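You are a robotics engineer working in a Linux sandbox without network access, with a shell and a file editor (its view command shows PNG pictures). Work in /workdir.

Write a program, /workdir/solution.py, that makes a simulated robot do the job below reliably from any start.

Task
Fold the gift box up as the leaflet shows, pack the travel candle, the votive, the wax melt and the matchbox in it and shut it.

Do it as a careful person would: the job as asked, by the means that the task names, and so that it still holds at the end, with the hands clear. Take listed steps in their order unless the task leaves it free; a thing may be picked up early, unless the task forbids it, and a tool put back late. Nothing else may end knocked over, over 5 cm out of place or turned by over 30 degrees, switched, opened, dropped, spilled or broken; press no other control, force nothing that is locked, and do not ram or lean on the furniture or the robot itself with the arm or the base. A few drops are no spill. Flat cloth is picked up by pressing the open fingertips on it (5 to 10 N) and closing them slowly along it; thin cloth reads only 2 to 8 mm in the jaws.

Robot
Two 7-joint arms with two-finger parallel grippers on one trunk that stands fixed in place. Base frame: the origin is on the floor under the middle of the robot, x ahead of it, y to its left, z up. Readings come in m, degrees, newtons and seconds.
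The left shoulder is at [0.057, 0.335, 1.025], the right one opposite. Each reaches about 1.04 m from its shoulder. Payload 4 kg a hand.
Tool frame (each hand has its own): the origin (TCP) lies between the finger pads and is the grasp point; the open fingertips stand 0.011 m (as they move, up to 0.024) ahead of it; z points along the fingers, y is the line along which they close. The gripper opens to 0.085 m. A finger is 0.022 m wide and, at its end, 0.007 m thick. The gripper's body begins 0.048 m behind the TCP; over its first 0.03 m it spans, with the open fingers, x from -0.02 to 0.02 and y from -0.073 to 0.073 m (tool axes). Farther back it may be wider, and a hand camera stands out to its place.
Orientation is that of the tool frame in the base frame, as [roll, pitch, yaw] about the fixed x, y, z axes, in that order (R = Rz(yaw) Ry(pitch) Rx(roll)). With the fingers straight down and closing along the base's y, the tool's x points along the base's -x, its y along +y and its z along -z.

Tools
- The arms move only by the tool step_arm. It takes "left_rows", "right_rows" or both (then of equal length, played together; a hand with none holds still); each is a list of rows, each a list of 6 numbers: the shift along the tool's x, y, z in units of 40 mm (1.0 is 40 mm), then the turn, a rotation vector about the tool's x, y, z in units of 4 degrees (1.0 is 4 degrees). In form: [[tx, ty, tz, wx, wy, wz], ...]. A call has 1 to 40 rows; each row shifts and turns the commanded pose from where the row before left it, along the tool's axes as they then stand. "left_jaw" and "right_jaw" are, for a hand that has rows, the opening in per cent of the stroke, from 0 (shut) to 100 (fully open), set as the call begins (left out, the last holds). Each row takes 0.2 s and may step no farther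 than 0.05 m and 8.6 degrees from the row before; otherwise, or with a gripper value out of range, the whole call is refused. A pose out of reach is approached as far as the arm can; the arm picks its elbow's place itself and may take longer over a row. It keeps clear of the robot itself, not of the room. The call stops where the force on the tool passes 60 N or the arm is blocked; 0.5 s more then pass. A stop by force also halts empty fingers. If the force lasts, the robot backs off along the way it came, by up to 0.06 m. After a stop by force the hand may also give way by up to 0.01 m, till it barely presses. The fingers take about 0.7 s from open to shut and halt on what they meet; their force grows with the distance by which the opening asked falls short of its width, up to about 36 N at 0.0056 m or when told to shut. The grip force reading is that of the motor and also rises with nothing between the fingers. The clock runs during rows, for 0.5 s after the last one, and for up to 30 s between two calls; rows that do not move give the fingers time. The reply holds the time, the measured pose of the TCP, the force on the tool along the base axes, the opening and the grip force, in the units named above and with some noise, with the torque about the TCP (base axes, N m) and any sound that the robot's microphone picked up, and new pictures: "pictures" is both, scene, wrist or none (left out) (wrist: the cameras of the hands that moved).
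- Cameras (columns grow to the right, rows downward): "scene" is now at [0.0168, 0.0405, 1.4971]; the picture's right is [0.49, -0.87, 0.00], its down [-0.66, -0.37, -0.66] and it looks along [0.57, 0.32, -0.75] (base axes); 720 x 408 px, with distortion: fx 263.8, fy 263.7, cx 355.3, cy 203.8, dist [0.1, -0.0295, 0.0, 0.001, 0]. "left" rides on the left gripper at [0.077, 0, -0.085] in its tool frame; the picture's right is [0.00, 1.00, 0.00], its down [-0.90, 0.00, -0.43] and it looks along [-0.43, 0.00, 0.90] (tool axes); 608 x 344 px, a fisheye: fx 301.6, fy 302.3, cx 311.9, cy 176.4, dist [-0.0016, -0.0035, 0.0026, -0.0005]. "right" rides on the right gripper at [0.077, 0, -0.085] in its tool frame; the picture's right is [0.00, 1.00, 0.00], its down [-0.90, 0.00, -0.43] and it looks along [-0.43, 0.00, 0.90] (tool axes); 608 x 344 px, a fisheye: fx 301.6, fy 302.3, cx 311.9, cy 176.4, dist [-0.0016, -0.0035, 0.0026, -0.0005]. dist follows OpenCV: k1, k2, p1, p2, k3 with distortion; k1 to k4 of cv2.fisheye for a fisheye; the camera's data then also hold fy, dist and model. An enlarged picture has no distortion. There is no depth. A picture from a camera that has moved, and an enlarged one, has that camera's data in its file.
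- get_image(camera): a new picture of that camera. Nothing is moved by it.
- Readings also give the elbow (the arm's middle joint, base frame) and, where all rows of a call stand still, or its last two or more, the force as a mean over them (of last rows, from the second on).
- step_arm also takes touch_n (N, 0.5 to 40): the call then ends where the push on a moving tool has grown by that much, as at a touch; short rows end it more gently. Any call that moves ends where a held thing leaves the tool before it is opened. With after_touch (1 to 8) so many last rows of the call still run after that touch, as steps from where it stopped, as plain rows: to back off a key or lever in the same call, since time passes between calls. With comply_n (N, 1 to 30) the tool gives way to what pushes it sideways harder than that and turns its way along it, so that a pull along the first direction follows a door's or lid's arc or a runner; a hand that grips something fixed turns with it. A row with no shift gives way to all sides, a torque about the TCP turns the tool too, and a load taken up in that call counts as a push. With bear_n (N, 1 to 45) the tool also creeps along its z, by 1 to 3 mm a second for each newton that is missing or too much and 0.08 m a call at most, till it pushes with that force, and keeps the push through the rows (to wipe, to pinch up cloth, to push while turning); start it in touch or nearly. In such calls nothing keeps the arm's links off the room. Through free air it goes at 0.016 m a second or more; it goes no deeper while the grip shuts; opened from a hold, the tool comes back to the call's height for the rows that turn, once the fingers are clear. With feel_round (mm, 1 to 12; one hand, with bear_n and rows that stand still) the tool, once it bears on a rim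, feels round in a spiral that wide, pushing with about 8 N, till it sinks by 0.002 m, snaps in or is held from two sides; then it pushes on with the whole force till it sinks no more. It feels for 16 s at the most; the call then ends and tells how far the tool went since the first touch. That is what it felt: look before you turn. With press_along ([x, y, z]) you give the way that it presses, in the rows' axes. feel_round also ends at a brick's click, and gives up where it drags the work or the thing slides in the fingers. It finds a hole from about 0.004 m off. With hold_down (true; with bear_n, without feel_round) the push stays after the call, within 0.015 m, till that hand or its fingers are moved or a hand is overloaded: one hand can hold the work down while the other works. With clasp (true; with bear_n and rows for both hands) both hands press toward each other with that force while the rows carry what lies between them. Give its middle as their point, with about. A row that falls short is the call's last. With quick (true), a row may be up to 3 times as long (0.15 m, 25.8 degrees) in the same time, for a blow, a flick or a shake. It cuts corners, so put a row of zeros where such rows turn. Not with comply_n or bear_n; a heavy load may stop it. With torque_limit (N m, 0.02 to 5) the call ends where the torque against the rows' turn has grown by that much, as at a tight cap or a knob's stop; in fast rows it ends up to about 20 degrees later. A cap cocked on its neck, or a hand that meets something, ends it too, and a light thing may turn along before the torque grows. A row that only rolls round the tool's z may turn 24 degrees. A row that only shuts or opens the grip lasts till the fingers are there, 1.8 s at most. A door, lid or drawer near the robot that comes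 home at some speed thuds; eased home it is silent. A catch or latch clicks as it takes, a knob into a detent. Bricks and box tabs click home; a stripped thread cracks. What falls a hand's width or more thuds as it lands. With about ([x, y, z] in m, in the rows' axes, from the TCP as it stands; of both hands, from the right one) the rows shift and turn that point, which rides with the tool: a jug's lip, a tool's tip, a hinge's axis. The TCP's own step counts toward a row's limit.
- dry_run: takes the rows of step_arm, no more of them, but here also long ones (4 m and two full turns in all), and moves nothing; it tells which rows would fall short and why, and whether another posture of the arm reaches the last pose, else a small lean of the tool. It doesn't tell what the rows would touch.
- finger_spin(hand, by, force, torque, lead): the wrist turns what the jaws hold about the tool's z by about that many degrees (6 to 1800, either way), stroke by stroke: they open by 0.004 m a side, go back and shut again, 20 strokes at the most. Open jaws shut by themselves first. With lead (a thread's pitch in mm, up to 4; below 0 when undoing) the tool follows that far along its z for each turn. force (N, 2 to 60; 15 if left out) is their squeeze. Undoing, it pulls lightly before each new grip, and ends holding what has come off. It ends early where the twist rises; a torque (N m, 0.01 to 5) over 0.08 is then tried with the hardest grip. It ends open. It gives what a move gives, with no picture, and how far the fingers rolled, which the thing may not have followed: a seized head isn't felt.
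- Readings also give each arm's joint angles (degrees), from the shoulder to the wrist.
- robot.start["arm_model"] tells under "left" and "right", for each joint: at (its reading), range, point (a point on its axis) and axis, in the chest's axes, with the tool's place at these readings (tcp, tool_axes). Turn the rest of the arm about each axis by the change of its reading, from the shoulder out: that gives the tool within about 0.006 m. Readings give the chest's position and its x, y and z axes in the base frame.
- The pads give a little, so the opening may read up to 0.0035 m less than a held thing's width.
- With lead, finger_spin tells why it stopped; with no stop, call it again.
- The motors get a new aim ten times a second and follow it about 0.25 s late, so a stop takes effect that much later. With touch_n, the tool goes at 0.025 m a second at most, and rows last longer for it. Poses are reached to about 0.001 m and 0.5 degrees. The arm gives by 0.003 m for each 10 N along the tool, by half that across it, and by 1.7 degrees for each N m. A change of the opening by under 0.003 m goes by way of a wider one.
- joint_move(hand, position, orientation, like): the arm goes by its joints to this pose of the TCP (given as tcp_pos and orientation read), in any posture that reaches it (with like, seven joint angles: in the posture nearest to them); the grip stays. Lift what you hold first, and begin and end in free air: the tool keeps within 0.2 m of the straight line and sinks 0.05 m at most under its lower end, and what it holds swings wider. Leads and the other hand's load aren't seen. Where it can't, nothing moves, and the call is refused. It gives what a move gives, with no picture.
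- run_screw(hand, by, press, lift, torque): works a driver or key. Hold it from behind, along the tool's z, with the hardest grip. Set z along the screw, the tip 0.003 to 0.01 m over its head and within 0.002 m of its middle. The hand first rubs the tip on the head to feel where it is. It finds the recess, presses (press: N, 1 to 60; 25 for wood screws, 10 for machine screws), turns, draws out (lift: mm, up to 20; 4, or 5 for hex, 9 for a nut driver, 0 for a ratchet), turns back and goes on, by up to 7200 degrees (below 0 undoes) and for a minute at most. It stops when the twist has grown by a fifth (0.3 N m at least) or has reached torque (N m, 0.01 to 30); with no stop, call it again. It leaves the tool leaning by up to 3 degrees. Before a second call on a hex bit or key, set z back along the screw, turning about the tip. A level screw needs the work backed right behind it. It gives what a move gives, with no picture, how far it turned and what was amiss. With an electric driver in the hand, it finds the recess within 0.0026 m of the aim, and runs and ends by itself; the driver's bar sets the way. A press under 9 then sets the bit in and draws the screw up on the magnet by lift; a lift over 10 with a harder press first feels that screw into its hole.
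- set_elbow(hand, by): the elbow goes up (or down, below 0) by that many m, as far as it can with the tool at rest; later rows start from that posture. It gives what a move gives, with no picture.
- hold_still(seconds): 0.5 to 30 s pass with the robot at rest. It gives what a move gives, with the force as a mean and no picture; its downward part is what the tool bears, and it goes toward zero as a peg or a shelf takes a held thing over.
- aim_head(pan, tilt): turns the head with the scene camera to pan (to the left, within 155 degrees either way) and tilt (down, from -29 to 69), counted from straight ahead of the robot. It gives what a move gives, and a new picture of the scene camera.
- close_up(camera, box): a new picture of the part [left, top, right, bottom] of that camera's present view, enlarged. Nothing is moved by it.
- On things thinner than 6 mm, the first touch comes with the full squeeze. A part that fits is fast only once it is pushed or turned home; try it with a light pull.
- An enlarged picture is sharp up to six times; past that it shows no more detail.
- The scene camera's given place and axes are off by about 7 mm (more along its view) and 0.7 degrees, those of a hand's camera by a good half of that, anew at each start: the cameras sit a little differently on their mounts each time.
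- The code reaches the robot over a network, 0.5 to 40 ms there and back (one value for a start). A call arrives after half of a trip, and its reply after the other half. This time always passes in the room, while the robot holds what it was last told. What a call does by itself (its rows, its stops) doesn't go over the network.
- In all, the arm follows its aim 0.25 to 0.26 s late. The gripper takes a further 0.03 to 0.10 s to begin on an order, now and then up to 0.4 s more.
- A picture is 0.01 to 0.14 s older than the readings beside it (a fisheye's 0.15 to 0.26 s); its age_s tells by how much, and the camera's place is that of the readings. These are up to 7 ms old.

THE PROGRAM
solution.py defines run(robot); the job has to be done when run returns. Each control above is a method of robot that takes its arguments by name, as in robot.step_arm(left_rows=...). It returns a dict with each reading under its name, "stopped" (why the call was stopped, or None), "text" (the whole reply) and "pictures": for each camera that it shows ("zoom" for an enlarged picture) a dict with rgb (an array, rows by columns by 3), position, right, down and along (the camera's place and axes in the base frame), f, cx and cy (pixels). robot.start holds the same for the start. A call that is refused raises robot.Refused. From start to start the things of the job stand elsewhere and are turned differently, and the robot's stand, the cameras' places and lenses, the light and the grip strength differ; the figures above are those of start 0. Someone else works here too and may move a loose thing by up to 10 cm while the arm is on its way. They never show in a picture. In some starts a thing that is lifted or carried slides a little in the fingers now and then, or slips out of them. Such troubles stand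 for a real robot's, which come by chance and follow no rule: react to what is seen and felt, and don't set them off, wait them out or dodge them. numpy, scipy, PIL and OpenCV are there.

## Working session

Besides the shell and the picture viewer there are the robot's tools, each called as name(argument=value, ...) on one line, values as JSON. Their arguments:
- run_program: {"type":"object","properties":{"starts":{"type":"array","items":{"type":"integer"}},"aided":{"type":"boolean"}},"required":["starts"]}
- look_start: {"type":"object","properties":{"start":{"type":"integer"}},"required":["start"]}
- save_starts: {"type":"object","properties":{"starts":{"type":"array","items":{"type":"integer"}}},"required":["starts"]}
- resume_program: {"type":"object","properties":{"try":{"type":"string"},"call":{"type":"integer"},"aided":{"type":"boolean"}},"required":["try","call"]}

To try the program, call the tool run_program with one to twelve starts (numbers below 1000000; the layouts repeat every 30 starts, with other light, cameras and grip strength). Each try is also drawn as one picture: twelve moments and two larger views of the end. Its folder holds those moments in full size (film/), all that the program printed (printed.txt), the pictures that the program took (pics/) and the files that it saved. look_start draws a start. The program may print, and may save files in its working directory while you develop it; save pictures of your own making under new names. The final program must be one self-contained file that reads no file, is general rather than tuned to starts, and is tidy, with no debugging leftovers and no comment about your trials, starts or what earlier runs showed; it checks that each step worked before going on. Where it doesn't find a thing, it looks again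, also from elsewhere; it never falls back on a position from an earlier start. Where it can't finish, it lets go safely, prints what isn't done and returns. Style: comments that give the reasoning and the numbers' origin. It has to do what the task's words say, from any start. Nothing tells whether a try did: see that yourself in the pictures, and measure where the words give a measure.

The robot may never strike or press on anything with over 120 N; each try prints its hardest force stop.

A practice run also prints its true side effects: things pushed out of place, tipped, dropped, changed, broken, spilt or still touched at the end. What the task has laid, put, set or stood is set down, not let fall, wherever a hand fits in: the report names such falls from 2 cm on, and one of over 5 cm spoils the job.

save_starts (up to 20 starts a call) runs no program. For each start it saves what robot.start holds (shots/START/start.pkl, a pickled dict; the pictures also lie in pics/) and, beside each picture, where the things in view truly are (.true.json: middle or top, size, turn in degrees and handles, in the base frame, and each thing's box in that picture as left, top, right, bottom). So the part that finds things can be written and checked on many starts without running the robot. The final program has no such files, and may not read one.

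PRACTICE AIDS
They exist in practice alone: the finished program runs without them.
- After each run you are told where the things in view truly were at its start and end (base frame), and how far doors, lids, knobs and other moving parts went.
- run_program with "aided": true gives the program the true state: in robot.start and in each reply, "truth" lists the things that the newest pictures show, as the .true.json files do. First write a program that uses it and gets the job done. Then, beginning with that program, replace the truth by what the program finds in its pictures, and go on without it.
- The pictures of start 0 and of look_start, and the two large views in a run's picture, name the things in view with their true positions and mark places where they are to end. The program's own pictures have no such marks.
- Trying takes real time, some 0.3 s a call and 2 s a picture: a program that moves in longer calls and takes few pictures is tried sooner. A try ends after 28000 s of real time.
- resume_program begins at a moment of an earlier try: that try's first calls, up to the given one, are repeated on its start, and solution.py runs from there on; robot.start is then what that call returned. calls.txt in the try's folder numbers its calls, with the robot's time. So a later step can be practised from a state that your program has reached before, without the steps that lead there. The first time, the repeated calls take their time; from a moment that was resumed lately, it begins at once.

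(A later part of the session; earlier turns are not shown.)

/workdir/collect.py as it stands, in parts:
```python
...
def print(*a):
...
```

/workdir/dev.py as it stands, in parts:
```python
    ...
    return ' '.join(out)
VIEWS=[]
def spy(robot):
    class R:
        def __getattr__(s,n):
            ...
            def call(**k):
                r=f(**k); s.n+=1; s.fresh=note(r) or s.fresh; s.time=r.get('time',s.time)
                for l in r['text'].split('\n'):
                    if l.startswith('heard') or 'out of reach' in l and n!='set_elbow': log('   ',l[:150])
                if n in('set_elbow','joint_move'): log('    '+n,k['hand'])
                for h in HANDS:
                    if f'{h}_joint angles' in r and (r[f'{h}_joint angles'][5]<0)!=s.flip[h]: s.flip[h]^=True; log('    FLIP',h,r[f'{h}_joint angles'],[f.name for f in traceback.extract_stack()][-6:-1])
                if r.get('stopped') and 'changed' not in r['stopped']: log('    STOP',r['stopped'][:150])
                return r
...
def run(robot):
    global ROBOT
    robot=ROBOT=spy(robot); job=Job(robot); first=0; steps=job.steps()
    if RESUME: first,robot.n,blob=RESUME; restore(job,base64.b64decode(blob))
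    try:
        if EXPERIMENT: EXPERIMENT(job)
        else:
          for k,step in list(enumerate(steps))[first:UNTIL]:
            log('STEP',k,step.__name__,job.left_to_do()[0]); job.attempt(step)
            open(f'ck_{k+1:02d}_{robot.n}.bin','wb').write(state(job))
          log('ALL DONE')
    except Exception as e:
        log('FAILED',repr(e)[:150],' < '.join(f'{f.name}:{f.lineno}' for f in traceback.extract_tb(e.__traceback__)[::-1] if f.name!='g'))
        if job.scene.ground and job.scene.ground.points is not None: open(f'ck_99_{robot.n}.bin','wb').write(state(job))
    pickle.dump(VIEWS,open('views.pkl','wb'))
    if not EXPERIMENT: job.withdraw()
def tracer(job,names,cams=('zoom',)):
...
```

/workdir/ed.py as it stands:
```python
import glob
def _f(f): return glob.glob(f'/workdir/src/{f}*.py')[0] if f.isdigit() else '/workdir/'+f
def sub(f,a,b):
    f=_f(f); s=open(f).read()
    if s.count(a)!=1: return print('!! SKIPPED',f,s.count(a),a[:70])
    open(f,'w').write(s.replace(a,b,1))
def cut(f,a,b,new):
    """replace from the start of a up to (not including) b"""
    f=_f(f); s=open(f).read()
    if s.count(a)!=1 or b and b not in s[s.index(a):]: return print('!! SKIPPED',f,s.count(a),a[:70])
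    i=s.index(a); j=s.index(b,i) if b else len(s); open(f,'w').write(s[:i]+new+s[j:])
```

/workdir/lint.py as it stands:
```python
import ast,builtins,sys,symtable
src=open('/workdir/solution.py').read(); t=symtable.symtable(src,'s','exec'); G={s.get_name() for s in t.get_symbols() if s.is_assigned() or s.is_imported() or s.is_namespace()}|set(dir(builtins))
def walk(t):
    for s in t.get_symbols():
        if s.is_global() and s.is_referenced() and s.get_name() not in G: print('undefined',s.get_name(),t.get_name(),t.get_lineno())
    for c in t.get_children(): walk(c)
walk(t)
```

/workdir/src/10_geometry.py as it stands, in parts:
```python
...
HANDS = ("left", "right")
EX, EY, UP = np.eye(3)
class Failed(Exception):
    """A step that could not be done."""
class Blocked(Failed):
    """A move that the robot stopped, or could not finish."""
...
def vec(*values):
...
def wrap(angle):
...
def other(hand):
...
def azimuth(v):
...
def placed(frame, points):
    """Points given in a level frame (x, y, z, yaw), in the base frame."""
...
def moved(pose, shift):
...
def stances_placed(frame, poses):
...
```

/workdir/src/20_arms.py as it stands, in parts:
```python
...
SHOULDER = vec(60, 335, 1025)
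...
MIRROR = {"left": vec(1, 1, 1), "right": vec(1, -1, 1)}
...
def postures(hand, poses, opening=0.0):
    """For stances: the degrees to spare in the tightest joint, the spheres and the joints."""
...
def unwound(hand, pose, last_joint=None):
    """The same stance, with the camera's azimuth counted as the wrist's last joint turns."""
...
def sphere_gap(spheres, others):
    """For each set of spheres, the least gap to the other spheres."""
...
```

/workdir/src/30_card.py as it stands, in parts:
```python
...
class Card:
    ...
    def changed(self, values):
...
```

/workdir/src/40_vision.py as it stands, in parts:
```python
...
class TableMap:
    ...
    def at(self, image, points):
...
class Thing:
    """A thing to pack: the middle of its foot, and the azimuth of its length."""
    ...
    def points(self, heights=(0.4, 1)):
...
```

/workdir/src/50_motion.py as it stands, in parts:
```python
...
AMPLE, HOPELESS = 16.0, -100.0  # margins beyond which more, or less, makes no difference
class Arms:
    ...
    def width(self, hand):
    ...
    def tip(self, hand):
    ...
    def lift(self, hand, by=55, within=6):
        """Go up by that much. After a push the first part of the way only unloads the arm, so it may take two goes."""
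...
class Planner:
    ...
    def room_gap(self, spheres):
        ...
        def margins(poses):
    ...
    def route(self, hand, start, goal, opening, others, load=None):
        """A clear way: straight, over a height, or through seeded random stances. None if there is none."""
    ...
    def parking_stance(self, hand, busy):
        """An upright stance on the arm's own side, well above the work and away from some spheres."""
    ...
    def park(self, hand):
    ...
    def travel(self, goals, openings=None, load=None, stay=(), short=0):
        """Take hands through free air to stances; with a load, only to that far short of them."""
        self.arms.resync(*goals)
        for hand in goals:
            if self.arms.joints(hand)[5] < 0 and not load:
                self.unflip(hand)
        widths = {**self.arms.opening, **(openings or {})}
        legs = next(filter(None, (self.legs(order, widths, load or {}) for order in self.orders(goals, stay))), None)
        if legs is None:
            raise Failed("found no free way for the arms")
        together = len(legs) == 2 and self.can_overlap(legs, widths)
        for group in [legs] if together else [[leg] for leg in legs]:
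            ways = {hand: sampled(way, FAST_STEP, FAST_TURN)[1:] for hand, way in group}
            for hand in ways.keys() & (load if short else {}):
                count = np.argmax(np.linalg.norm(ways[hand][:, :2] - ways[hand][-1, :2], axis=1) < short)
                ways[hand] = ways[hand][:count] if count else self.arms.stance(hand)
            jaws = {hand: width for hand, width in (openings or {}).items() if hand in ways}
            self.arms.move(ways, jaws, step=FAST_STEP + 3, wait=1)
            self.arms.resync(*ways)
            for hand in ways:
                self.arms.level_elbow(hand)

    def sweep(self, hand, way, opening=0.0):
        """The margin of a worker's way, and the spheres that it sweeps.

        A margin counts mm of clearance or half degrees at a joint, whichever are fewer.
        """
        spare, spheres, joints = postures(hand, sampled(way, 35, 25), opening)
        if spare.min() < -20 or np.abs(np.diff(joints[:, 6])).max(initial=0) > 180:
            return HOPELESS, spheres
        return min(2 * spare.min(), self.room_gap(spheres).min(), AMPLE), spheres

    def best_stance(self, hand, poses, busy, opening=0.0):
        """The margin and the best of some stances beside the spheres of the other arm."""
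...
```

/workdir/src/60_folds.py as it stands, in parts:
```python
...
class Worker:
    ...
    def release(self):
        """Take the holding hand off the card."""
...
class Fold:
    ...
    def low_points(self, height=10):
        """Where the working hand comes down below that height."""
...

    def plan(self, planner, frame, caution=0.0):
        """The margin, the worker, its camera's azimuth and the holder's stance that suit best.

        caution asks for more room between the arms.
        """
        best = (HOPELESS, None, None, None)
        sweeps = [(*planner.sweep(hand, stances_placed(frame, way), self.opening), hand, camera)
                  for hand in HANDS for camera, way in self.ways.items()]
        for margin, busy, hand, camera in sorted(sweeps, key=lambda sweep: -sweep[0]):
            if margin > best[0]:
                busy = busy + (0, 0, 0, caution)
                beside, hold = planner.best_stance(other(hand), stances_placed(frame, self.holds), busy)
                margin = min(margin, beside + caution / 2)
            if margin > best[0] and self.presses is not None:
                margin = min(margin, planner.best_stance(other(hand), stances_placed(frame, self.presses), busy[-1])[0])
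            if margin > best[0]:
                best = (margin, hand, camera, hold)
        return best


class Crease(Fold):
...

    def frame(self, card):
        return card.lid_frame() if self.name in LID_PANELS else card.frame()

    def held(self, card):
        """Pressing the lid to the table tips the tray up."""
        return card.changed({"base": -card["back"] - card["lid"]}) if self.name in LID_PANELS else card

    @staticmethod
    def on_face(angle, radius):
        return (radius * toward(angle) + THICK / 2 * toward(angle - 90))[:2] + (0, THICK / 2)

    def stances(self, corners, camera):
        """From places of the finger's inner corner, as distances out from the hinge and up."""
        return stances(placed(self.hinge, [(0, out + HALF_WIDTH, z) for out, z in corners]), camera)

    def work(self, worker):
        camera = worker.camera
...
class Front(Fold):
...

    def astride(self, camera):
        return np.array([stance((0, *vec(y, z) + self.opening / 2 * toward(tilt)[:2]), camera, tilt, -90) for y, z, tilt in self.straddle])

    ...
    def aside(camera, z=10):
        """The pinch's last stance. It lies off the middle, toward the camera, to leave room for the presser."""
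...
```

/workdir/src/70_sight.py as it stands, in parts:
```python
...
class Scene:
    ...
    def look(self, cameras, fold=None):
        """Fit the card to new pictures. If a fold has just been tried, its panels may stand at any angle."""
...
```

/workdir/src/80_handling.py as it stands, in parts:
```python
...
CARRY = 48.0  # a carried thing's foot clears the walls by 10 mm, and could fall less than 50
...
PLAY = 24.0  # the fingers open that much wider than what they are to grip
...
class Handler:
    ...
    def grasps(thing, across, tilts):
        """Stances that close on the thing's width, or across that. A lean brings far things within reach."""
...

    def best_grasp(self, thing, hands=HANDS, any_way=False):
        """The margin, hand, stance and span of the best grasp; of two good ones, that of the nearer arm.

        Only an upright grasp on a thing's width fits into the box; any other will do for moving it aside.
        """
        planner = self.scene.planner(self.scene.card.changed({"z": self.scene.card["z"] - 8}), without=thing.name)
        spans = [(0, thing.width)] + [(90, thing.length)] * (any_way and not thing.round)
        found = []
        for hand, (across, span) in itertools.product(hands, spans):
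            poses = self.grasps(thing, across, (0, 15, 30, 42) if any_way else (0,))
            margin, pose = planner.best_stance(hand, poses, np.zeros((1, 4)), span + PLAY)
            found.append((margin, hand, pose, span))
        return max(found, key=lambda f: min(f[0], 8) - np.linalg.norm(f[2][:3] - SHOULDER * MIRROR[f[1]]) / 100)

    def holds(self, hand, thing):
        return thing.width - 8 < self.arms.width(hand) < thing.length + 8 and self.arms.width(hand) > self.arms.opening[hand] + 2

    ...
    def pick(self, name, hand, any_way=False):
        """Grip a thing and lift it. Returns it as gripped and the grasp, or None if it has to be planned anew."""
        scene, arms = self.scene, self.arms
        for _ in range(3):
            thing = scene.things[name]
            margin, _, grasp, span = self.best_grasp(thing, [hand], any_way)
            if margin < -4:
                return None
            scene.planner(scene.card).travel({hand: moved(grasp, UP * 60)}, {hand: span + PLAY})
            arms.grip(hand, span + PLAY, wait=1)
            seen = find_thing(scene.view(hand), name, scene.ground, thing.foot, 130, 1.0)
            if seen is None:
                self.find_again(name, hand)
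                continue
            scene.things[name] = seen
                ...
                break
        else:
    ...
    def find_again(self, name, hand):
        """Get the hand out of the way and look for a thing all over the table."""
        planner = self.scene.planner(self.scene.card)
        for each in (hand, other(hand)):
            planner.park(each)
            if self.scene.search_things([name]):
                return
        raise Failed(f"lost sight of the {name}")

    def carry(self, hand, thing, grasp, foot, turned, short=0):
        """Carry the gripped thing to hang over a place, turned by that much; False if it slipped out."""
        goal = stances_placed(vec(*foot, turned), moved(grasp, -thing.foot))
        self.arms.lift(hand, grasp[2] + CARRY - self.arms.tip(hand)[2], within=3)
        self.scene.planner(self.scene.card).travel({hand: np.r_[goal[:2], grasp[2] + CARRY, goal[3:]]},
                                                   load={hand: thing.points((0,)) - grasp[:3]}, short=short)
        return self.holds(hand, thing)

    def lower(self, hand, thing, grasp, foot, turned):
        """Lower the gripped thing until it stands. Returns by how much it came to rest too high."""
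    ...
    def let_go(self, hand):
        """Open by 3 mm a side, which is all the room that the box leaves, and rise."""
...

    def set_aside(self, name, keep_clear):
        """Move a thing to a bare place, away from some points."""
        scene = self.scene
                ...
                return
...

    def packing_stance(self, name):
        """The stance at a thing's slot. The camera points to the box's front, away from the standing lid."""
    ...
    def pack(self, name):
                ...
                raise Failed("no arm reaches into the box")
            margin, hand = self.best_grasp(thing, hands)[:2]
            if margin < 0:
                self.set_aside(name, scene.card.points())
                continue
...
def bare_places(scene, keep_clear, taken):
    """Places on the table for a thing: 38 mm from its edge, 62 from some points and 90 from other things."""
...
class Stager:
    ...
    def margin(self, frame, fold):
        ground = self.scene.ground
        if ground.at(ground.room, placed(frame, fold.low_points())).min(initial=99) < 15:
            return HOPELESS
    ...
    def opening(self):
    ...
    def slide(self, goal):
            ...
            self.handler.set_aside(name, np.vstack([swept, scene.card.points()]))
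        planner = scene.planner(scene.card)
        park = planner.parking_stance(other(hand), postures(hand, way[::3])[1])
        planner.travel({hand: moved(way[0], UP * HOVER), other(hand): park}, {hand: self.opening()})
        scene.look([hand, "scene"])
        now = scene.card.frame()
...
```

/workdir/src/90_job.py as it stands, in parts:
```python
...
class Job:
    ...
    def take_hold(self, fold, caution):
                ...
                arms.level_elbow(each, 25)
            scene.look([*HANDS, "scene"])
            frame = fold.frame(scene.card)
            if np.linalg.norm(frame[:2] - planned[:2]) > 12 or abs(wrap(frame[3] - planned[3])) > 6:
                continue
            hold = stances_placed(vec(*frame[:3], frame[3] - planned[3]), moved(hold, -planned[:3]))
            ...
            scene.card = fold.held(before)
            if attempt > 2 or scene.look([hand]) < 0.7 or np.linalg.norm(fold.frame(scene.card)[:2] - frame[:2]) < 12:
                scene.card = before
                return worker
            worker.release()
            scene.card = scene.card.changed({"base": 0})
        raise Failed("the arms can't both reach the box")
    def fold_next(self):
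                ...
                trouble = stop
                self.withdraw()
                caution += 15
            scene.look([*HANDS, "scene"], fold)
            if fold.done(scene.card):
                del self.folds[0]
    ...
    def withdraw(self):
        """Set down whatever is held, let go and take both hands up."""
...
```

```bash
cd /workdir; cat > e2.py <<'E'
from ed import *
sub('60','''    def astride(self, camera):''','''    def plan(self, planner, frame, caution=0.0):
        """These ways suit a wall that faces to the robot's left or right, within 35 degrees."""
        return super().plan(planner, frame, caution) if abs(wrap(2 * frame[3])) < 70 else (HOPELESS, None, None, None)

    def astride(self, camera):''')
sub('80','''        if ground.at(ground.room, placed(frame, fold.low_points())).min(initial=99) < 15:''','''        # Where a hand comes down or presses, there has to be bare table under the card.
        if ground.at(ground.room, placed(frame, np.vstack([fold.low_points(), fold.holds[:, :3]]))).min() < 15:''')
sub('50','raise Failed("found no free way for the arms")','raise Blocked("found no free way for the arms")')
sub('50','''    def sweep(self, hand, way, opening=0.0):''','''    def margins(self, hand, poses, opening):
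        spare, spheres, _ = postures(hand, poses, opening)
        return np.minimum(2 * spare, self.room_gap(spheres))

    def make_room(self, hand, pose, opening, stay=()):
        """Park the other arm if it is near where a hand is to come down."""
        busy = postures(hand, pose, opening)[1][0]
        if sphere_gap(busy, self.arms.spheres(other(hand))) < 50:
            self.travel({other(hand): self.parking_stance(other(hand), busy)}, stay=stay)

    def sweep(self, hand, way, opening=0.0):''')
cut('80','    def best_grasp(','    def holds(','''    def best_grasps(self, thing, hands, any_way=False):
        """The margins, hands, stances and spans of the best grasps; of two good ones, first that of the nearer arm.

        Only an upright grasp on a thing's width fits into the box; any other will do for moving it aside.
        """
        planner = self.planner_round(thing)
        spans = [(0, thing.width)] + [(90, thing.length)] * (any_way and not thing.round)
        found = []
        for hand, (across, span) in itertools.product(hands, spans):
            poses = self.grasps(thing, across, (0, 15, 30, 42, 54) if any_way else (0,))
            margin, pose = planner.best_stance(hand, poses, np.zeros((1, 4)), span + PLAY)
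            found.append((margin, hand, pose, span))
        return sorted(found, key=lambda f: np.linalg.norm(f[2][:3] - SHOULDER * MIRROR[f[1]]) / 100 - min(f[0], 8))

    def planner_round(self, thing):
        """A planner for the hand that grips a thing. Its fingers may come down over flat card."""
        return self.scene.planner(self.scene.card.changed({"z": self.scene.card["z"] - 8}), without=thing.name)

''')
sub('80','margin, _, grasp, span = self.best_grasp(thing, [hand], any_way)','margin, _, grasp, span = self.best_grasps(thing, [hand], any_way)[0]')
sub('80','''            scene.planner(scene.card).travel({hand: moved(grasp, UP * 60)}, {hand: span + PLAY})
''','''            planner = scene.planner(scene.card)
            planner.make_room(hand, grasp, span + PLAY)
            planner.travel({hand: moved(grasp, UP * 60)}, {hand: span + PLAY})
''')
sub('80','''        self.arms.lift(hand, grasp[2] + CARRY - self.arms.tip(hand)[2], within=3)
        self.scene.planner(self.scene.card).travel({hand: np.r_[goal[:2], grasp[2] + CARRY, goal[3:]]},
                                                   load={hand: thing.points((0,)) - grasp[:3]}, short=short)
''','''        planner = self.scene.planner(self.scene.card)
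        self.arms.lift(hand, grasp[2] + CARRY - self.arms.tip(hand)[2], within=3)
        planner.make_room(hand, goal, self.arms.opening[hand], stay=[hand])
        planner.travel({hand: np.r_[goal[:2], grasp[2] + CARRY, goal[3:]]}, load={hand: thing.points((0,)) - grasp[:3]}, short=short)
''')
cut('80','    def set_aside(','    def packing_stance(','''    def set_aside(self, name, keep_clear, takers=HANDS):
        """Move a thing to a bare place, away from some points, where one of some hands can grip it upright."""
        scene = self.scene
        for _ in range(4):
            thing = scene.things[name]
            able = (hand for margin, hand, grasp, span in self.best_grasps(thing, HANDS, any_way=True)
                    if margin > -4 and self.bare_place(thing, hand, grasp, span + PLAY, keep_clear, takers))
            hand = next(able, None)
            if hand is None:
                break
            held = self.pick(name, hand, any_way=True)
            if held is None:
                continue
            thing, grasp = held
            found = self.bare_place(thing, hand, grasp, self.arms.width(hand) + PLAY, keep_clear, takers)
            foot, turned = found or (thing.foot, 0)
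            if not self.carry(hand, thing, grasp, foot, turned):
                self.find_again(name, hand)
                continue
            self.lower(hand, thing, grasp, foot, turned)
            self.let_go(hand)
            scene.things[name] = Thing(name, foot, thing.heading + turned)
            if found:
                return
        raise Failed(f"could not move the {name} aside")

    def bare_place(self, thing, hand, grasp, opening, keep_clear, takers):
        """The nearest place for a gripped thing, and the turn on the way there; None if there is none."""
        places = bare_places(self.scene, keep_clear, [t.foot for t in self.scene.things.values() if t.name != thing.name])
        cost = np.linalg.norm(places - thing.foot, axis=1) + np.linalg.norm(places - keep_clear.mean(0), axis=1)
        planner, shoulder = self.planner_round(thing), SHOULDER * MIRROR[hand]
        for part in np.array_split(places[np.argsort(cost)], len(places) // 60 + 1) if len(places) else ():
            # The hand keeps its heading, or swings round with the arm, or a little more or less.
            swings = wrap(azimuth(part - shoulder) - azimuth(thing.foot - shoulder))
            for turns in (0 * swings, swings, swings + 45, swings - 45):
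                poses = np.array([stances_placed(frame, moved(grasp, -thing.foot)) for frame in np.c_[part, turns]])
                good = planner.margins(hand, poses, opening) > 4
                for place, turned in zip(part[good], turns[good]):
                    again = self.grasps(Thing(thing.name, place, thing.heading + turned), 0, (0,))[::2]
                    if any(planner.margins(taker, again, thing.width + PLAY).max() > 8 for taker in takers):
                        return place, turned
        return None

''')
sub('80','''            margin, hand = self.best_grasp(thing, hands)[:2]
            if margin < 0:
                self.set_aside(name, scene.card.points())''','''            margin, hand = max(self.best_grasps(thing, hands), key=lambda found: found[0] >= 0)[:2]
            if margin < 0:
                self.set_aside(name, scene.card.points(), hands)''')
# guard
sub('70','''    @staticmethod
    def refitted(''','''    def sure_look(self, fold=None):
        """Look with all cameras. If under half of the outline fits, look again with the arms out of the way."""
        if self.look([*HANDS, "scene"], fold) > 0.5:
            return
        for hand in HANDS:
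            self.planner(self.card).park(hand)
            if self.look(["scene"], fold) > 0.5:
                return
        raise Failed("lost sight of the box")

    @staticmethod
    def refitted(''')
sub('90','''            scene.look([*HANDS, "scene"])
            frame = fold.frame(scene.card)
            if np.linalg.norm(frame[:2] - planned[:2]) > 12 or abs(wrap(frame[3] - planned[3])) > 6:
                continue''','''            scene.sure_look()
            frame = fold.frame(scene.card)
            if max(np.linalg.norm(frame[:2] - planned[:2]), np.linalg.norm(arms.tip(holder) - over[:3])) > 12 or abs(wrap(frame[3] - planned[3])) > 6:
                continue''')
sub('90','''            if attempt > 2 or scene.look([hand]) < 0.7 or np.linalg.norm(fold.frame(scene.card)[:2] - frame[:2]) < 12:
                scene.card = before
                return worker
            worker.release()
            scene.card = scene.card.changed({"base": 0})''','''            share = scene.look([hand]) if attempt < 3 else 1
            if share > 0.4 and (share < 0.7 or np.linalg.norm(fold.frame(scene.card)[:2] - frame[:2]) < 12):
                scene.card = before
                return worker
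            worker.release()
            scene.card = scene.card.changed({"base": 0}) if share > 0.4 else before''')
sub('90','''            scene.look([*HANDS, "scene"], fold)
            if fold.done''','''            scene.sure_look(fold)
            if fold.done''')
sub('90','''            self.withdraw()
            self.scene.look([*HANDS, "scene"])''','''            self.withdraw()
            self.scene.sure_look()''')
s=open('dev.py').read()
s=s.replace("""                if n in('set_elbow','joint_move')""","""                if 'left_tcp_pos' in r: CALLS.append((s.n,[f'{f.name}:{f.lineno}' for f in traceback.extract_stack() if f.name not in('call','g','move','go','shift')][-2:],{q:r[q] for q in r if q.endswith(('tcp_pos','orientation','force','width'))}))
                if n in('set_elbow','joint_move')""").replace("VIEWS=[]\n","VIEWS=[]; CALLS=[]\n").replace("    pickle.dump(VIEWS,open('views.pkl','wb'))\n","    pickle.dump(VIEWS,open('views.pkl','wb')); pickle.dump(CALLS,open('calls.pkl','wb'))\n")
open('dev.py','w').write(s)
E
python3 e2.py; ./B; python3 lint.py; cat > tpick.py <<'E'
exec(open('/workdir/off.py').read())
for r,name in (('075_start68','votive'),('075_start68','matchbox'),('075_start70','votive'),('075_start70','matchbox'),('075_start73','matchbox'),('075_start74','matchbox'),('073_start79','matchbox')):
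    job=load(r,99); h=job.handler; t=job.scene.things[name]; t0=time.time()
    hands=[hand for hand in HANDS if postures(hand,h.packing_stance(name))[0][0]>-4]
    for m,hand,g,span in h.best_grasps(t,HANDS,True):
        if m>-4:
            p=h.bare_place(t,hand,g,span+PLAY,job.scene.card.points(),hands); way=None
            if p:
                goal=stances_placed(vec(*p[0],p[1]),moved(g,-t.foot)); pl=job.scene.planner(job.scene.card,without=name)
                way=pl.route(hand,unwound(hand,moved(g,UP*48)),unwound(hand,moved(goal,UP*48)),span-8,np.zeros((1,4)),t.points((0,))-g[:3])
            print(r[-2:],name,hands,round(m),hand,g.round(),span,p and np.r_[p[0][:2],p[1]].round(),way is not None and (len(way),round(way[:,2].max()-740)),round(time.time()-t0,1))
            if p: break
E
python3 tpick.py
```

```text
68 votive ['left', 'right'] 16 right [945. -28. 750. -38. -38.  45.] 41 [695. -10.   8.] (2, 58) 2.1
68 matchbox ['left', 'right'] 16 right [ 752. -129.  746.  -14.   -6.  382.] 53 [ 740. -115.    0.] (2, 54) 0.1
70 votive ['left', 'right'] 16 right [892. -82. 748. -26. -15.  30.] 41 [710.  50.   0.] (2, 56) 0.3
73 matchbox ['left'] 16 left [839. 128. 748. -28. -10. 380.] 53 [740. 110.  -0.] (2, 56) 0.1
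74 matchbox ['left', 'right'] 16 right [872. -96. 748. -29.  -8.  15.] 36 [710. -55.  52.] (2, 56) 0.2
79 matchbox ['left', 'right'] 13 left [934.  68. 749. -42.  -3. 364.] 53 [725.  80.  41.] (2, 57) 0.2
```

```bash
cd /workdir && ls && wc -l src/*.py solution.py && cat B
```

```text
B
F
L
M
O
collect.py
colours.py
dev.py
e.py
e1.py
e2.py
e3.py
e4.py
e5.py
e6.py
e7.py
ed.py
full.py
kin.py
lib.py
lint.py
mont.py
off.py
pics
runs
shots
solution.py
src
start0
t.py
t1.py
t10.py
t11.py
t12.py
t13.py
t14.py
t2.py
t3.py
t4.py
t5.py
t6.py
t7.py
t75.py
t76.py
t8.py
t82.py
t9.py
top.py
tpick.py
tsag.py
tslide.py
vis.py
x1.py
x2.py
x3.py
x4.py
   147 src/10_geometry.py
    96 src/20_arms.py
   106 src/30_card.py
   317 src/40_vision.py
   334 src/50_motion.py
   498 src/60_folds.py
   177 src/70_sight.py
   420 src/80_handling.py
   133 src/90_job.py
  2359 solution.py
  4587 total
#!/usr/bin/env python3
"""B [until=N] [from=RUN:STEP] [exp=file] -> builds solution.py for development"""
import sys,glob,base64
o=dict(a.split('=') for a in sys.argv[1:])
s=''.join(open(f).read().rstrip('\n')+'\n\n\n' for f in sorted(glob.glob('/workdir/src/*.py'))).rstrip('\n')+'\n'
if 'final' not in o:
    s+=open('/workdir/dev.py').read()
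    if 'until' in o: s+=f"UNTIL={o['until']}\n"
    if 'exp' in o: s+=open('/workdir/'+o['exp']).read()
    if 'from' in o:
        r,k=o['from'].split(':'); f=glob.glob(f'/workdir/runs/{r}*/ck_{int(k):02d}_*.bin')[0]; n=int(o.get("call",f.split("_")[-1][:-4]))
        s+=f"RESUME=({int(k)},{n},{base64.b64encode(open(f,'rb').read())!r})\n"; print(f.split('/')[-2],'call',n)
open('/workdir/solution.py','w').write(s); compile(s,'s','exec')
```

```bash
cd /workdir && cat src/80_*.py
```

```text
# ---------------------------------------------------------------------------------------------
# Handling the four things
# ---------------------------------------------------------------------------------------------

CARRY = 48.0  # a carried thing's foot clears the walls by 10 mm, and could fall less than 50
GRIP_HEIGHT = 5.0  # the open fingertips' height over the table; they come down by that much as they shut
PLAY = 24.0  # the fingers open that much wider than what they are to grip
# Where each thing goes in the box. Found by search: things and 12.6 mm fingers stay 4.5 mm from the
# walls, the ears and what is packed already, and the things stay clear of the flap and the wings.
SLOTS = {"travel candle": (-28.5, 28), "votive": (33, 31), "wax melt": (-26, -24), "matchbox": (35, -21)}


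class Handler:
    """Picks things up and sets them down."""

    def __init__(self, scene):
        self.scene, self.arms = scene, scene.arms

    @staticmethod
    def grasps(thing, across, tilts):
        """Stances that close on the thing's width, or across that. A lean brings far things within reach."""
        cameras = np.arange(0, 360, 15) if thing.round else thing.heading + across + vec(0, 180)
        poses = []
        for camera, tilt, side in itertools.product(cameras, tilts, (0, 180)):
            low = GRIP_HEIGHT + 0.6 * HALF_WIDTH * np.sin(np.radians(tilt))
            past = toward(camera + side) * (low - 0.6 * thing.height) * np.tan(np.radians(tilt))
            poses.append(stance(thing.foot + past + UP * low, camera, tilt, camera + side))
        return np.array(poses)

    def best_grasps(self, thing, hands, any_way=False):
        """The margins, hands, stances and spans of the best grasps; of two good ones, first that of the nearer arm.

        Only an upright grasp on a thing's width fits into the box; any other will do for moving it aside.
        """
        planner = self.planner_round(thing)
        spans = [(0, thing.width)] + [(90, thing.length)] * (any_way and not thing.round)
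        found = []
        for hand, (across, span) in itertools.product(hands, spans):
            poses = self.grasps(thing, across, (0, 15, 30, 42, 54) if any_way else (0,))
            margin, pose = planner.best_stance(hand, poses, np.zeros((1, 4)), span + PLAY)
            found.append((margin, hand, pose, span))
        return sorted(found, key=lambda f: np.linalg.norm(f[2][:3] - SHOULDER * MIRROR[f[1]]) / 100 - min(f[0], 8))

    def planner_round(self, thing):
        """A planner for the hand that grips a thing. Its fingers may come down over flat card."""
        return self.scene.planner(self.scene.card.changed({"z": self.scene.card["z"] - 8}), without=thing.name)

    def holds(self, hand, thing):
        return thing.width - 8 < self.arms.width(hand) < thing.length + 8 and self.arms.width(hand) > self.arms.opening[hand] + 2

    def sag(self, hand, thing):
        """How far a held thing has slid down, to about 3 mm: it then seems shifted toward the hand's camera."""
        view, tip = self.scene.view(hand), self.arms.tip(hand)
        seen = find_thing(view, thing.name, self.scene.ground, tip, 40, 1.0)
        ray = view.eye() - tip - UP * thing.level
        return max((seen.foot - tip)[:2] @ ray[:2] * ray[2] / (ray[:2] @ ray[:2]), 0) if seen else 0.0

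    def pick(self, name, hand, any_way=False):
        """Grip a thing and lift it. Returns it as gripped and the grasp, or None if it has to be planned anew."""
        scene, arms = self.scene, self.arms
        for _ in range(3):
            thing = scene.things[name]
            margin, _, grasp, span = self.best_grasps(thing, [hand], any_way)[0]
            if margin < -4:
                return None
            planner = scene.planner(scene.card)
            planner.make_room(hand, grasp, span + PLAY)
            planner.travel({hand: moved(grasp, UP * 60)}, {hand: span + PLAY})
            arms.grip(hand, span + PLAY, wait=1)
            seen = find_thing(scene.view(hand), name, scene.ground, thing.foot, 130, 1.0)
            if seen is None:
                self.find_again(name, hand)
                continue
            scene.things[name] = seen
            if np.linalg.norm(seen.foot - thing.foot) < 15 and (seen.round or abs(wrap(2 * (seen.heading - thing.heading))) < 30):
                break
        else:
            return None
        grasp = moved(grasp, seen.foot - thing.foot)
        if not seen.round:
            turned = wrap(2 * (seen.heading - thing.heading)) / 2
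            grasp = stances_placed(vec(*seen.foot, turned), moved(grasp, -seen.foot))
        arms.go(hand, [moved(grasp, UP * 45), moved(grasp, UP * (seen.height + 2))], step=20)
        if arms.go(hand, grasp, step=4, touch_n=5) and arms.tip(hand)[2] > grasp[2] + 3:
            arms.lift(hand)
            return None
        # Asking for 8 mm less than the span gives the full squeeze.
        arms.move({hand: stance_of(*arms.aim[hand], span - 8)}, {hand: span - 8}, wait=3)
        grasp = arms.stance(hand)
        arms.shift(hand, UP * CARRY, step=12)
        if self.holds(hand, seen):
            del scene.things[name]
            return seen, grasp
        self.find_again(name, hand)
        return None

    def find_again(self, name, hand):
        """Get the hand out of the way and look for a thing all over the table."""
        planner = self.scene.planner(self.scene.card)
        for each in (hand, other(hand)):
            planner.park(each)
            if self.scene.search_things([name]):
                return
        raise Failed(f"lost sight of the {name}")

    def carry(self, hand, thing, grasp, foot, turned, short=0):
        """Carry the gripped thing to hang over a place, turned by that much; False if it slipped out."""
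        goal = stances_placed(vec(*foot, turned), moved(grasp, -thing.foot))
        planner = self.scene.planner(self.scene.card)
        self.arms.lift(hand, grasp[2] + CARRY - self.arms.tip(hand)[2], within=3)
        planner.make_room(hand, goal, self.arms.opening[hand], stay=[hand])
        planner.travel({hand: np.r_[goal[:2], grasp[2] + CARRY, goal[3:]]}, load={hand: thing.points((0,)) - grasp[:3]}, short=short)
        return self.holds(hand, thing)

    def lower(self, hand, thing, grasp, foot, turned):
        """Lower the gripped thing until it stands. Returns by how much it came to rest too high."""
        arms = self.arms
        goal = stances_placed(vec(*foot, turned), moved(grasp, -thing.foot))
        arms.go(hand, np.r_[goal[:2], arms.stance(hand)[2], goal[3:]])
        arms.go(hand, moved(goal, -UP * 10), step=4, touch_n=3)
        return arms.stance(hand)[2] - goal[2]

    def let_go(self, hand):
        """Open by 3 mm a side, which is all the room that the box leaves, and rise."""
        arms, opening = self.arms, self.arms.opening[hand] + 13
        arms.move({hand: stance_of(*arms.aim[hand], opening)}, {hand: opening}, wait=3)
        arms.lift(hand, HOVER)

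    def set_aside(self, name, keep_clear, takers=HANDS):
        """Move a thing to a bare place, away from some points, where one of some hands can grip it upright."""
        scene = self.scene
        for _ in range(4):
            thing = scene.things[name]
            able = (hand for margin, hand, grasp, span in self.best_grasps(thing, HANDS, any_way=True)
                    if margin > -4 and self.bare_place(thing, hand, grasp, span + PLAY, keep_clear, takers))
            hand = next(able, None)
            if hand is None:
                break
            held = self.pick(name, hand, any_way=True)
            if held is None:
                continue
            thing, grasp = held
            found = self.bare_place(thing, hand, grasp, self.arms.width(hand) + PLAY, keep_clear, takers)
            foot, turned = found or (thing.foot, 0)
            if not self.carry(hand, thing, grasp, foot, turned):
                self.find_again(name, hand)
                continue
            self.lower(hand, thing, grasp, foot, turned)
            self.let_go(hand)
            scene.things[name] = Thing(name, foot, thing.heading + turned)
            if found:
                return
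        raise Failed(f"could not move the {name} aside")

    def bare_place(self, thing, hand, grasp, opening, keep_clear, takers):
        """The nearest place for a gripped thing, and the turn on the way there; None if there is none."""
        places = bare_places(self.scene, keep_clear, [t.foot for t in self.scene.things.values() if t.name != thing.name])
        cost = np.linalg.norm(places - thing.foot, axis=1) + np.linalg.norm(places - keep_clear.mean(0), axis=1)
        planner, shoulder = self.planner_round(thing), SHOULDER * MIRROR[hand]
        for part in np.array_split(places[np.argsort(cost)], len(places) // 60 + 1) if len(places) else ():
            # The hand keeps its heading, or swings round with the arm, or a little more or less.
            swings = wrap(azimuth(part - shoulder) - azimuth(thing.foot - shoulder))
            for turns in (0 * swings, swings, swings + 45, swings - 45):
                poses = np.array([stances_placed(frame, moved(grasp, -thing.foot)) for frame in np.c_[part, turns]])
                good = planner.margins(hand, poses, opening) > 4
                for place, turned in zip(part[good], turns[good]):
                    again = self.grasps(Thing(thing.name, place, thing.heading + turned), 0, (0,))[::2]
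                    if any(planner.margins(taker, again, thing.width + PLAY).max() > 8 for taker in takers):
                        return place, turned
        return None

    def packing_stance(self, name):
        """The stance at a thing's slot. The camera points to the box's front, away from the standing lid."""
        return stances_placed(self.scene.card.frame(), stance((*SLOTS[name], THICK + GRIP_HEIGHT), -90))

    def put_in(self, hand, thing, grasp):
        """Set a gripped thing into its slot; False if it slipped out on the way."""
        scene, slot = self.scene, vec(*SLOTS[thing.name], THICK)
        turned = self.packing_stance(thing.name)[5] - grasp[5] - scene.card["yaw"]
        frame, over = scene.card.frame(), None
        # A halt short of the box shows whether the thing has slid down too far to clear the wall.
        if not self.carry(hand, thing, grasp, placed(frame, slot), frame[3] + turned, short=150):
            return False
        for _ in range(7):
            frame, hung = scene.card.frame(), moved(grasp, UP * self.sag(hand, thing))
            if over is None or np.linalg.norm(frame[:2] - over[:2]) > 15:
                over = frame
                if not self.carry(hand, thing, hung, placed(frame, slot), frame[3] + turned):
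                    return False
                self.arms.grip(hand, self.arms.opening[hand], wait=1)
                scene.look([hand, "scene"])
                continue
            high = self.lower(hand, thing, hung, placed(frame, slot), frame[3] + turned)
            if not self.holds(hand, thing):
                self.arms.lift(hand, HOVER)
                return False
            if high < 12:
                self.let_go(hand)
                return self.lies_at(hand, Thing(thing.name, placed(frame, slot), frame[3] + 90))
            # It has met a wall's top, which is higher than any of the things, or else its neighbour.
            self.arms.lift(hand, CARRY - high)
            slot[:2] += np.sign(slot[:2]) * (vec(-1.5, -3.5) if high > 30 else vec(1.5, 3.0))
        raise Failed(f"the {thing.name} does not go into the box")

    def lies_at(self, hand, thing):
        """Count a thing that was felt to stand in its slot as packed, unless the hand's camera shows it elsewhere."""
        seen = find_thing(self.scene.view(hand), thing.name, self.scene.ground, thing.foot, 130, 1.0)
        if seen and np.linalg.norm(seen.foot - thing.foot) > 25:
            return False
        self.scene.packed[thing.name] = thing
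        return True

    def pack(self, name):
        scene = self.scene
        for _ in range(5):
            thing = scene.things[name]
            hands = [hand for hand in HANDS if postures(hand, self.packing_stance(name))[0][0] > -4]
            if not hands:
                raise Failed("no arm reaches into the box")
            margin, hand = max(self.best_grasps(thing, hands), key=lambda found: found[0] >= 0)[:2]
            if margin < 0:
                self.set_aside(name, scene.card.points(), hands)
                continue
            held = self.pick(name, hand)
            if held is None:
                continue
            if self.put_in(hand, *held):
                return
            self.find_again(name, hand)
        raise Failed(f"could not pack the {name}")


def bare_places(scene, keep_clear, taken):
    """Places on the table for a thing: 38 mm from its edge, 62 from some points and 90 from other things."""
    ground = scene.ground
    places = ground.grid[::3, ::3][ground.room[::3, ::3] > 38] * (1, 1, 0) + UP * scene.card["z"]
    places = places[cKDTree(keep_clear[:, :2]).query(places[:, :2])[0] > 62]
    return places[(cdist(places, np.reshape(taken, (-1, 3))) > 90).all(1)]


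# ---------------------------------------------------------------------------------------------
# Sliding the box to where both arms can work on it
# ---------------------------------------------------------------------------------------------

FLAT_OUTLINE = np.vstack([along_outline(panel[3], 30) for panel in PANELS.values()])
PIVOT = vec(0, 45, 0)  # the blank's middle
FOOTING = np.vstack([PANELS["base"][3], (0, 150, 0)])
LEAST_MARGIN, GOOD_MARGIN = -4.0, 6.0


def placed_all(frames, points):
    return points @ turn_about(UP, frames[:, 3]).transpose(0, 2, 1) + frames[:, None, :3]


class Stager:
    """Chooses working places and slides the box to them.

    It is slid by a standing side wall. The flat blank can only be drawn along under two fingertips,
    which slip too much to turn it, and is moved no farther than the first fold needs.
    """

    def __init__(self, scene, handler):
        self.scene, self.handler, self.arms = scene, handler, scene.arms
        points = scene.ground.points
        self.bare = Planner(self.arms, scene.card["z"], points)
        self.fixed = cKDTree(points[points[:, 2] < scene.ground.level + 5, :2])
        self.refusals = {}

    def walls(self):
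        """The middles of the standing side walls, 24 mm up: there the fingers clear what is packed."""
        return [vec(sx * (SIDE_HINGE + 4), 0, 24) for sx, name in SIDE_NAME.items() if self.scene.card[f"{name} side"] > 55]

    def supported(self, frames):
        """Whether the base and the lid's middle lie on the table, and the blank is 22 mm from the fixed things."""
        ground = self.scene.ground
        gaps = self.fixed.query(placed_all(frames, FLAT_OUTLINE)[..., :2], distance_upper_bound=50)[0].min(1)
        return (ground.at(ground.room, placed_all(frames, FOOTING)).min(1) >= 15) & (gaps >= 22)

    def margin(self, frame, fold):
        ground = self.scene.ground
        # Where a hand comes down or presses, there has to be bare table under the card.
        if ground.at(ground.room, placed(frame, np.vstack([fold.low_points(), fold.holds[:, :3]]))).min() < 15:
            return HOPELESS
        return fold.plan(self.bare, frame)[0]

    def serves(self, frame, folds, needed):
        """Whether all the folds have that margin at a frame. One that hasn't is tried first next time."""
        for fold in sorted(folds, key=lambda fold: -self.refusals.get(fold, 0)):
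            if self.margin(frame, fold) < needed:
                self.refusals[fold] = max(self.refusals.values(), default=0) + 1
                return False
        return True

    def candidates(self):
        """Frames for the blank, the likeliest first."""
        ground, here = self.scene.ground, self.scene.card.frame()
        yaws = range(0, 360, 15) if self.walls() else here[3:]
        frames = np.array([(x, y, here[2], yaw) for x in range(350, 680, 25) for y in range(-450, 451, 25) for yaw in yaws], float)
        frames = frames[ground.at(ground.room, frames) > 70]
        frames = frames[self.supported(frames)]
        if not self.walls():
            return frames[np.argsort(np.linalg.norm(frames - here, axis=1))]
        # The arms do best with the blank midway between them, its lid pointing 15 degrees ahead of either side.
        middle = frames[:, :3] + toward(frames[:, 3] + 90) * 50
        askew = np.abs(np.abs(wrap(frames[:, 3] + 90)) - 75)
        cost = np.hypot(middle[:, 0] - 480, 0.7 * middle[:, 1]) + np.minimum(2 * askew, 60) + 0.3 * np.abs(wrap(frames[:, 3] - here[3]))
        return frames[np.argsort(cost)]

    def slides(self, goal):
        """Ways of frames from here to the goal that keep the blank on the table and off the fixed things."""
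        ground, here = self.scene.ground, self.scene.card.frame()
        start, end = (placed(frame, PIVOT) for frame in (here, goal))
        turned = wrap(goal[3] - here[3])
        random = np.random.default_rng(0)
        for trial in range(40):
            aside = np.r_[random.normal(0, 45, 2), 0] * (trial > 2)
            shares = ((0, 1), (0, 0), (1, 1))[trial] if trial < 3 else np.sort(random.uniform(-0.2, 1.2, 2)).clip(0, 1)
            ends = [start + share * (end - start) + aside for share in shares]
            way = sampled([stance(start, 0), stance(ends[0], 0), stance(ends[1], turned), stance(end, turned)], 15, 5)
            yaws = here[3] + way[:, 5]
            frames = np.c_[way[:, :3] - turn_about(UP, yaws) @ PIVOT, yaws]
            edges = placed_all(frames, FLAT_OUTLINE)
            gaps = self.fixed.query(edges[..., :2], distance_upper_bound=50)[0].min(1)
            gone = np.linalg.norm(way[:, :3] - start, axis=1)
            room = ground.at(ground.room, way)
            # The blank may start in touch with something, but must then draw away from it.
            if (gaps >= np.minimum(gaps[0] - 3 + 0.3 * gone, 18)).all() and room.min() > min(50, room[0] - 5):
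                yield frames, edges.reshape(-1, 3)

    def in_the_way(self, swept, working):
        """The things to move: those that the card would meet, and those where the fingers have to work."""
        return [name for name, thing in self.scene.things.items()
                if np.linalg.norm((swept - thing.foot)[:, :2], axis=1).min() < thing.radius + 12
                or np.linalg.norm((working - thing.foot)[:, :2], axis=1).min() < thing.radius + 28]

    def driver(self, frames):
        """The margin, hand and stances that can slide the box along a way."""
        grips = itertools.product(self.walls(), (90, -90)) if self.walls() else itertools.product([UP * THICK], range(0, 360, 90))
        ways = [np.c_[placed_all(frames, point[None])[:, 0], np.zeros((len(frames), 2)), frames[:, 3] + side] for point, side in grips]
        options = [(self.bare.sweep(hand, way[np.r_[:len(way):4, -1]], self.opening())[0], hand, way) for hand in HANDS for way in ways]
        return max(options, key=lambda option: option[0] + min(postures(option[1], option[2][[0, -1]])[0].min(), 40) / 100)

    def opening(self):
        return 22.0 if self.walls() else STROKE

    def slide_to(self, goal):
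        """The hand and stances of a slide, the points swept and the few things in its way; None if there is none."""
        slides = [(way, swept, self.in_the_way(swept, placed(goal, FLAT_OUTLINE))) for way, swept in self.slides(goal)]
        for way, swept, moves in sorted(slides, key=lambda slide: len(slide[2]) + len(slide[0]) / 100)[:3]:
            reach, hand, poses = self.driver(way)
            places = bare_places(self.scene, swept, [t.foot for name, t in self.scene.things.items() if name not in moves])
            if reach > LEAST_MARGIN and len(places) >= 25 * len(moves):
                return hand, poses, swept, moves
        return None

    def working_place(self, folds):
        """The frame that serves the longest run of folds from the first on."""
        here = self.scene.card.frame()
        frames, folds = self.candidates()[:500], folds if self.walls() else folds[:1]
        for needed in (GOOD_MARGIN, 2, LEAST_MARGIN):
            best, count = None, 0
            for frame in [here] * bool(self.supported(here[None])[0]) + list(frames):
                if self.serves(frame, folds[:count + 1], needed) and (frame is here or self.slide_to(frame)):
                    best, count = frame, count + 1
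                    while count < len(folds) and self.serves(frame, [folds[count]], needed):
                        count += 1
                    if count == len(folds):
                        break
            if count:
                return best
        raise Failed("found no place where both arms can work on the box")

    def slide(self, goal):
        scene, arms = self.scene, self.arms
        hand, way, swept, moves = self.slide_to(goal)
        before = scene.card.frame()
        for name in moves:
            self.handler.set_aside(name, np.vstack([swept, scene.card.points()]))
        planner = scene.planner(scene.card)
        park = planner.parking_stance(other(hand), postures(hand, way[::3])[1])
        planner.travel({hand: moved(way[0], UP * HOVER), other(hand): park}, {hand: self.opening()})
        scene.look([hand, "scene"])
        now = scene.card.frame()
        start = stances_placed(vec(*now[:3], now[3] - before[3]), moved(way[0], -before[:3]))
        if np.linalg.norm(start - way[0]) > 15 or self.in_the_way(swept, swept[:1]):
            return
        way = way + np.linspace(1, 0, len(way))[:, None] * (start - way[0])
        arms.go(hand, [moved(start, UP * 40), moved(start, UP * 18)], step=20)
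        if self.walls():
            if not arms.go(hand, start, step=4, touch_n=3):
                arms.go(hand, start, 0, wait=3)
                arms.go(hand, way, step=25, wait=1)
                arms.go(hand, way[-1], self.opening(), wait=2)
        else:
            arms.touch(hand, -UP * 26)
            arms.bear(hand, -UP, 8, wait=3)
            # The card follows by about five sixths.
            way[:, :3] = arms.stance(hand)[:3] + 1.2 * (way[:, :3] - start[:3])
            arms.go(hand, way, step=10, bear_n=8)
        arms.lift(hand, HOVER + 40)
        scene.card = scene.card.changed({"x": goal[0], "y": goal[1], "yaw": goal[3]})
        scene.card = scene.refound([scene.close_up(goal[:3], 400)])
        scene.look([hand, "scene"])

    def stage(self, folds):
        """See to it that the first of these folds can be done. A slide serves as many of them as it can."""
        scene, goal = self.scene, None
        for _ in range(7):
            here = scene.card.frame()
            arrived = goal is not None and np.linalg.norm(placed(here, FLAT_OUTLINE) - placed(goal, FLAT_OUTLINE), axis=1).max() < 12
            if arrived or self.serves(here, folds[:1], 0):
                working = placed(here, folds[0].low_points(45))
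                for name in self.in_the_way(scene.card.points(), working):
                    self.handler.set_aside(name, np.vstack([scene.card.points(), placed(here, FLAT_OUTLINE), working]))
                return
            if goal is None or not self.walls() or self.slide_to(goal) is None:
                goal = self.working_place(folds)
            if (goal != here).any():
                self.slide(goal)
        raise Failed("could not slide the box to a working place")
```

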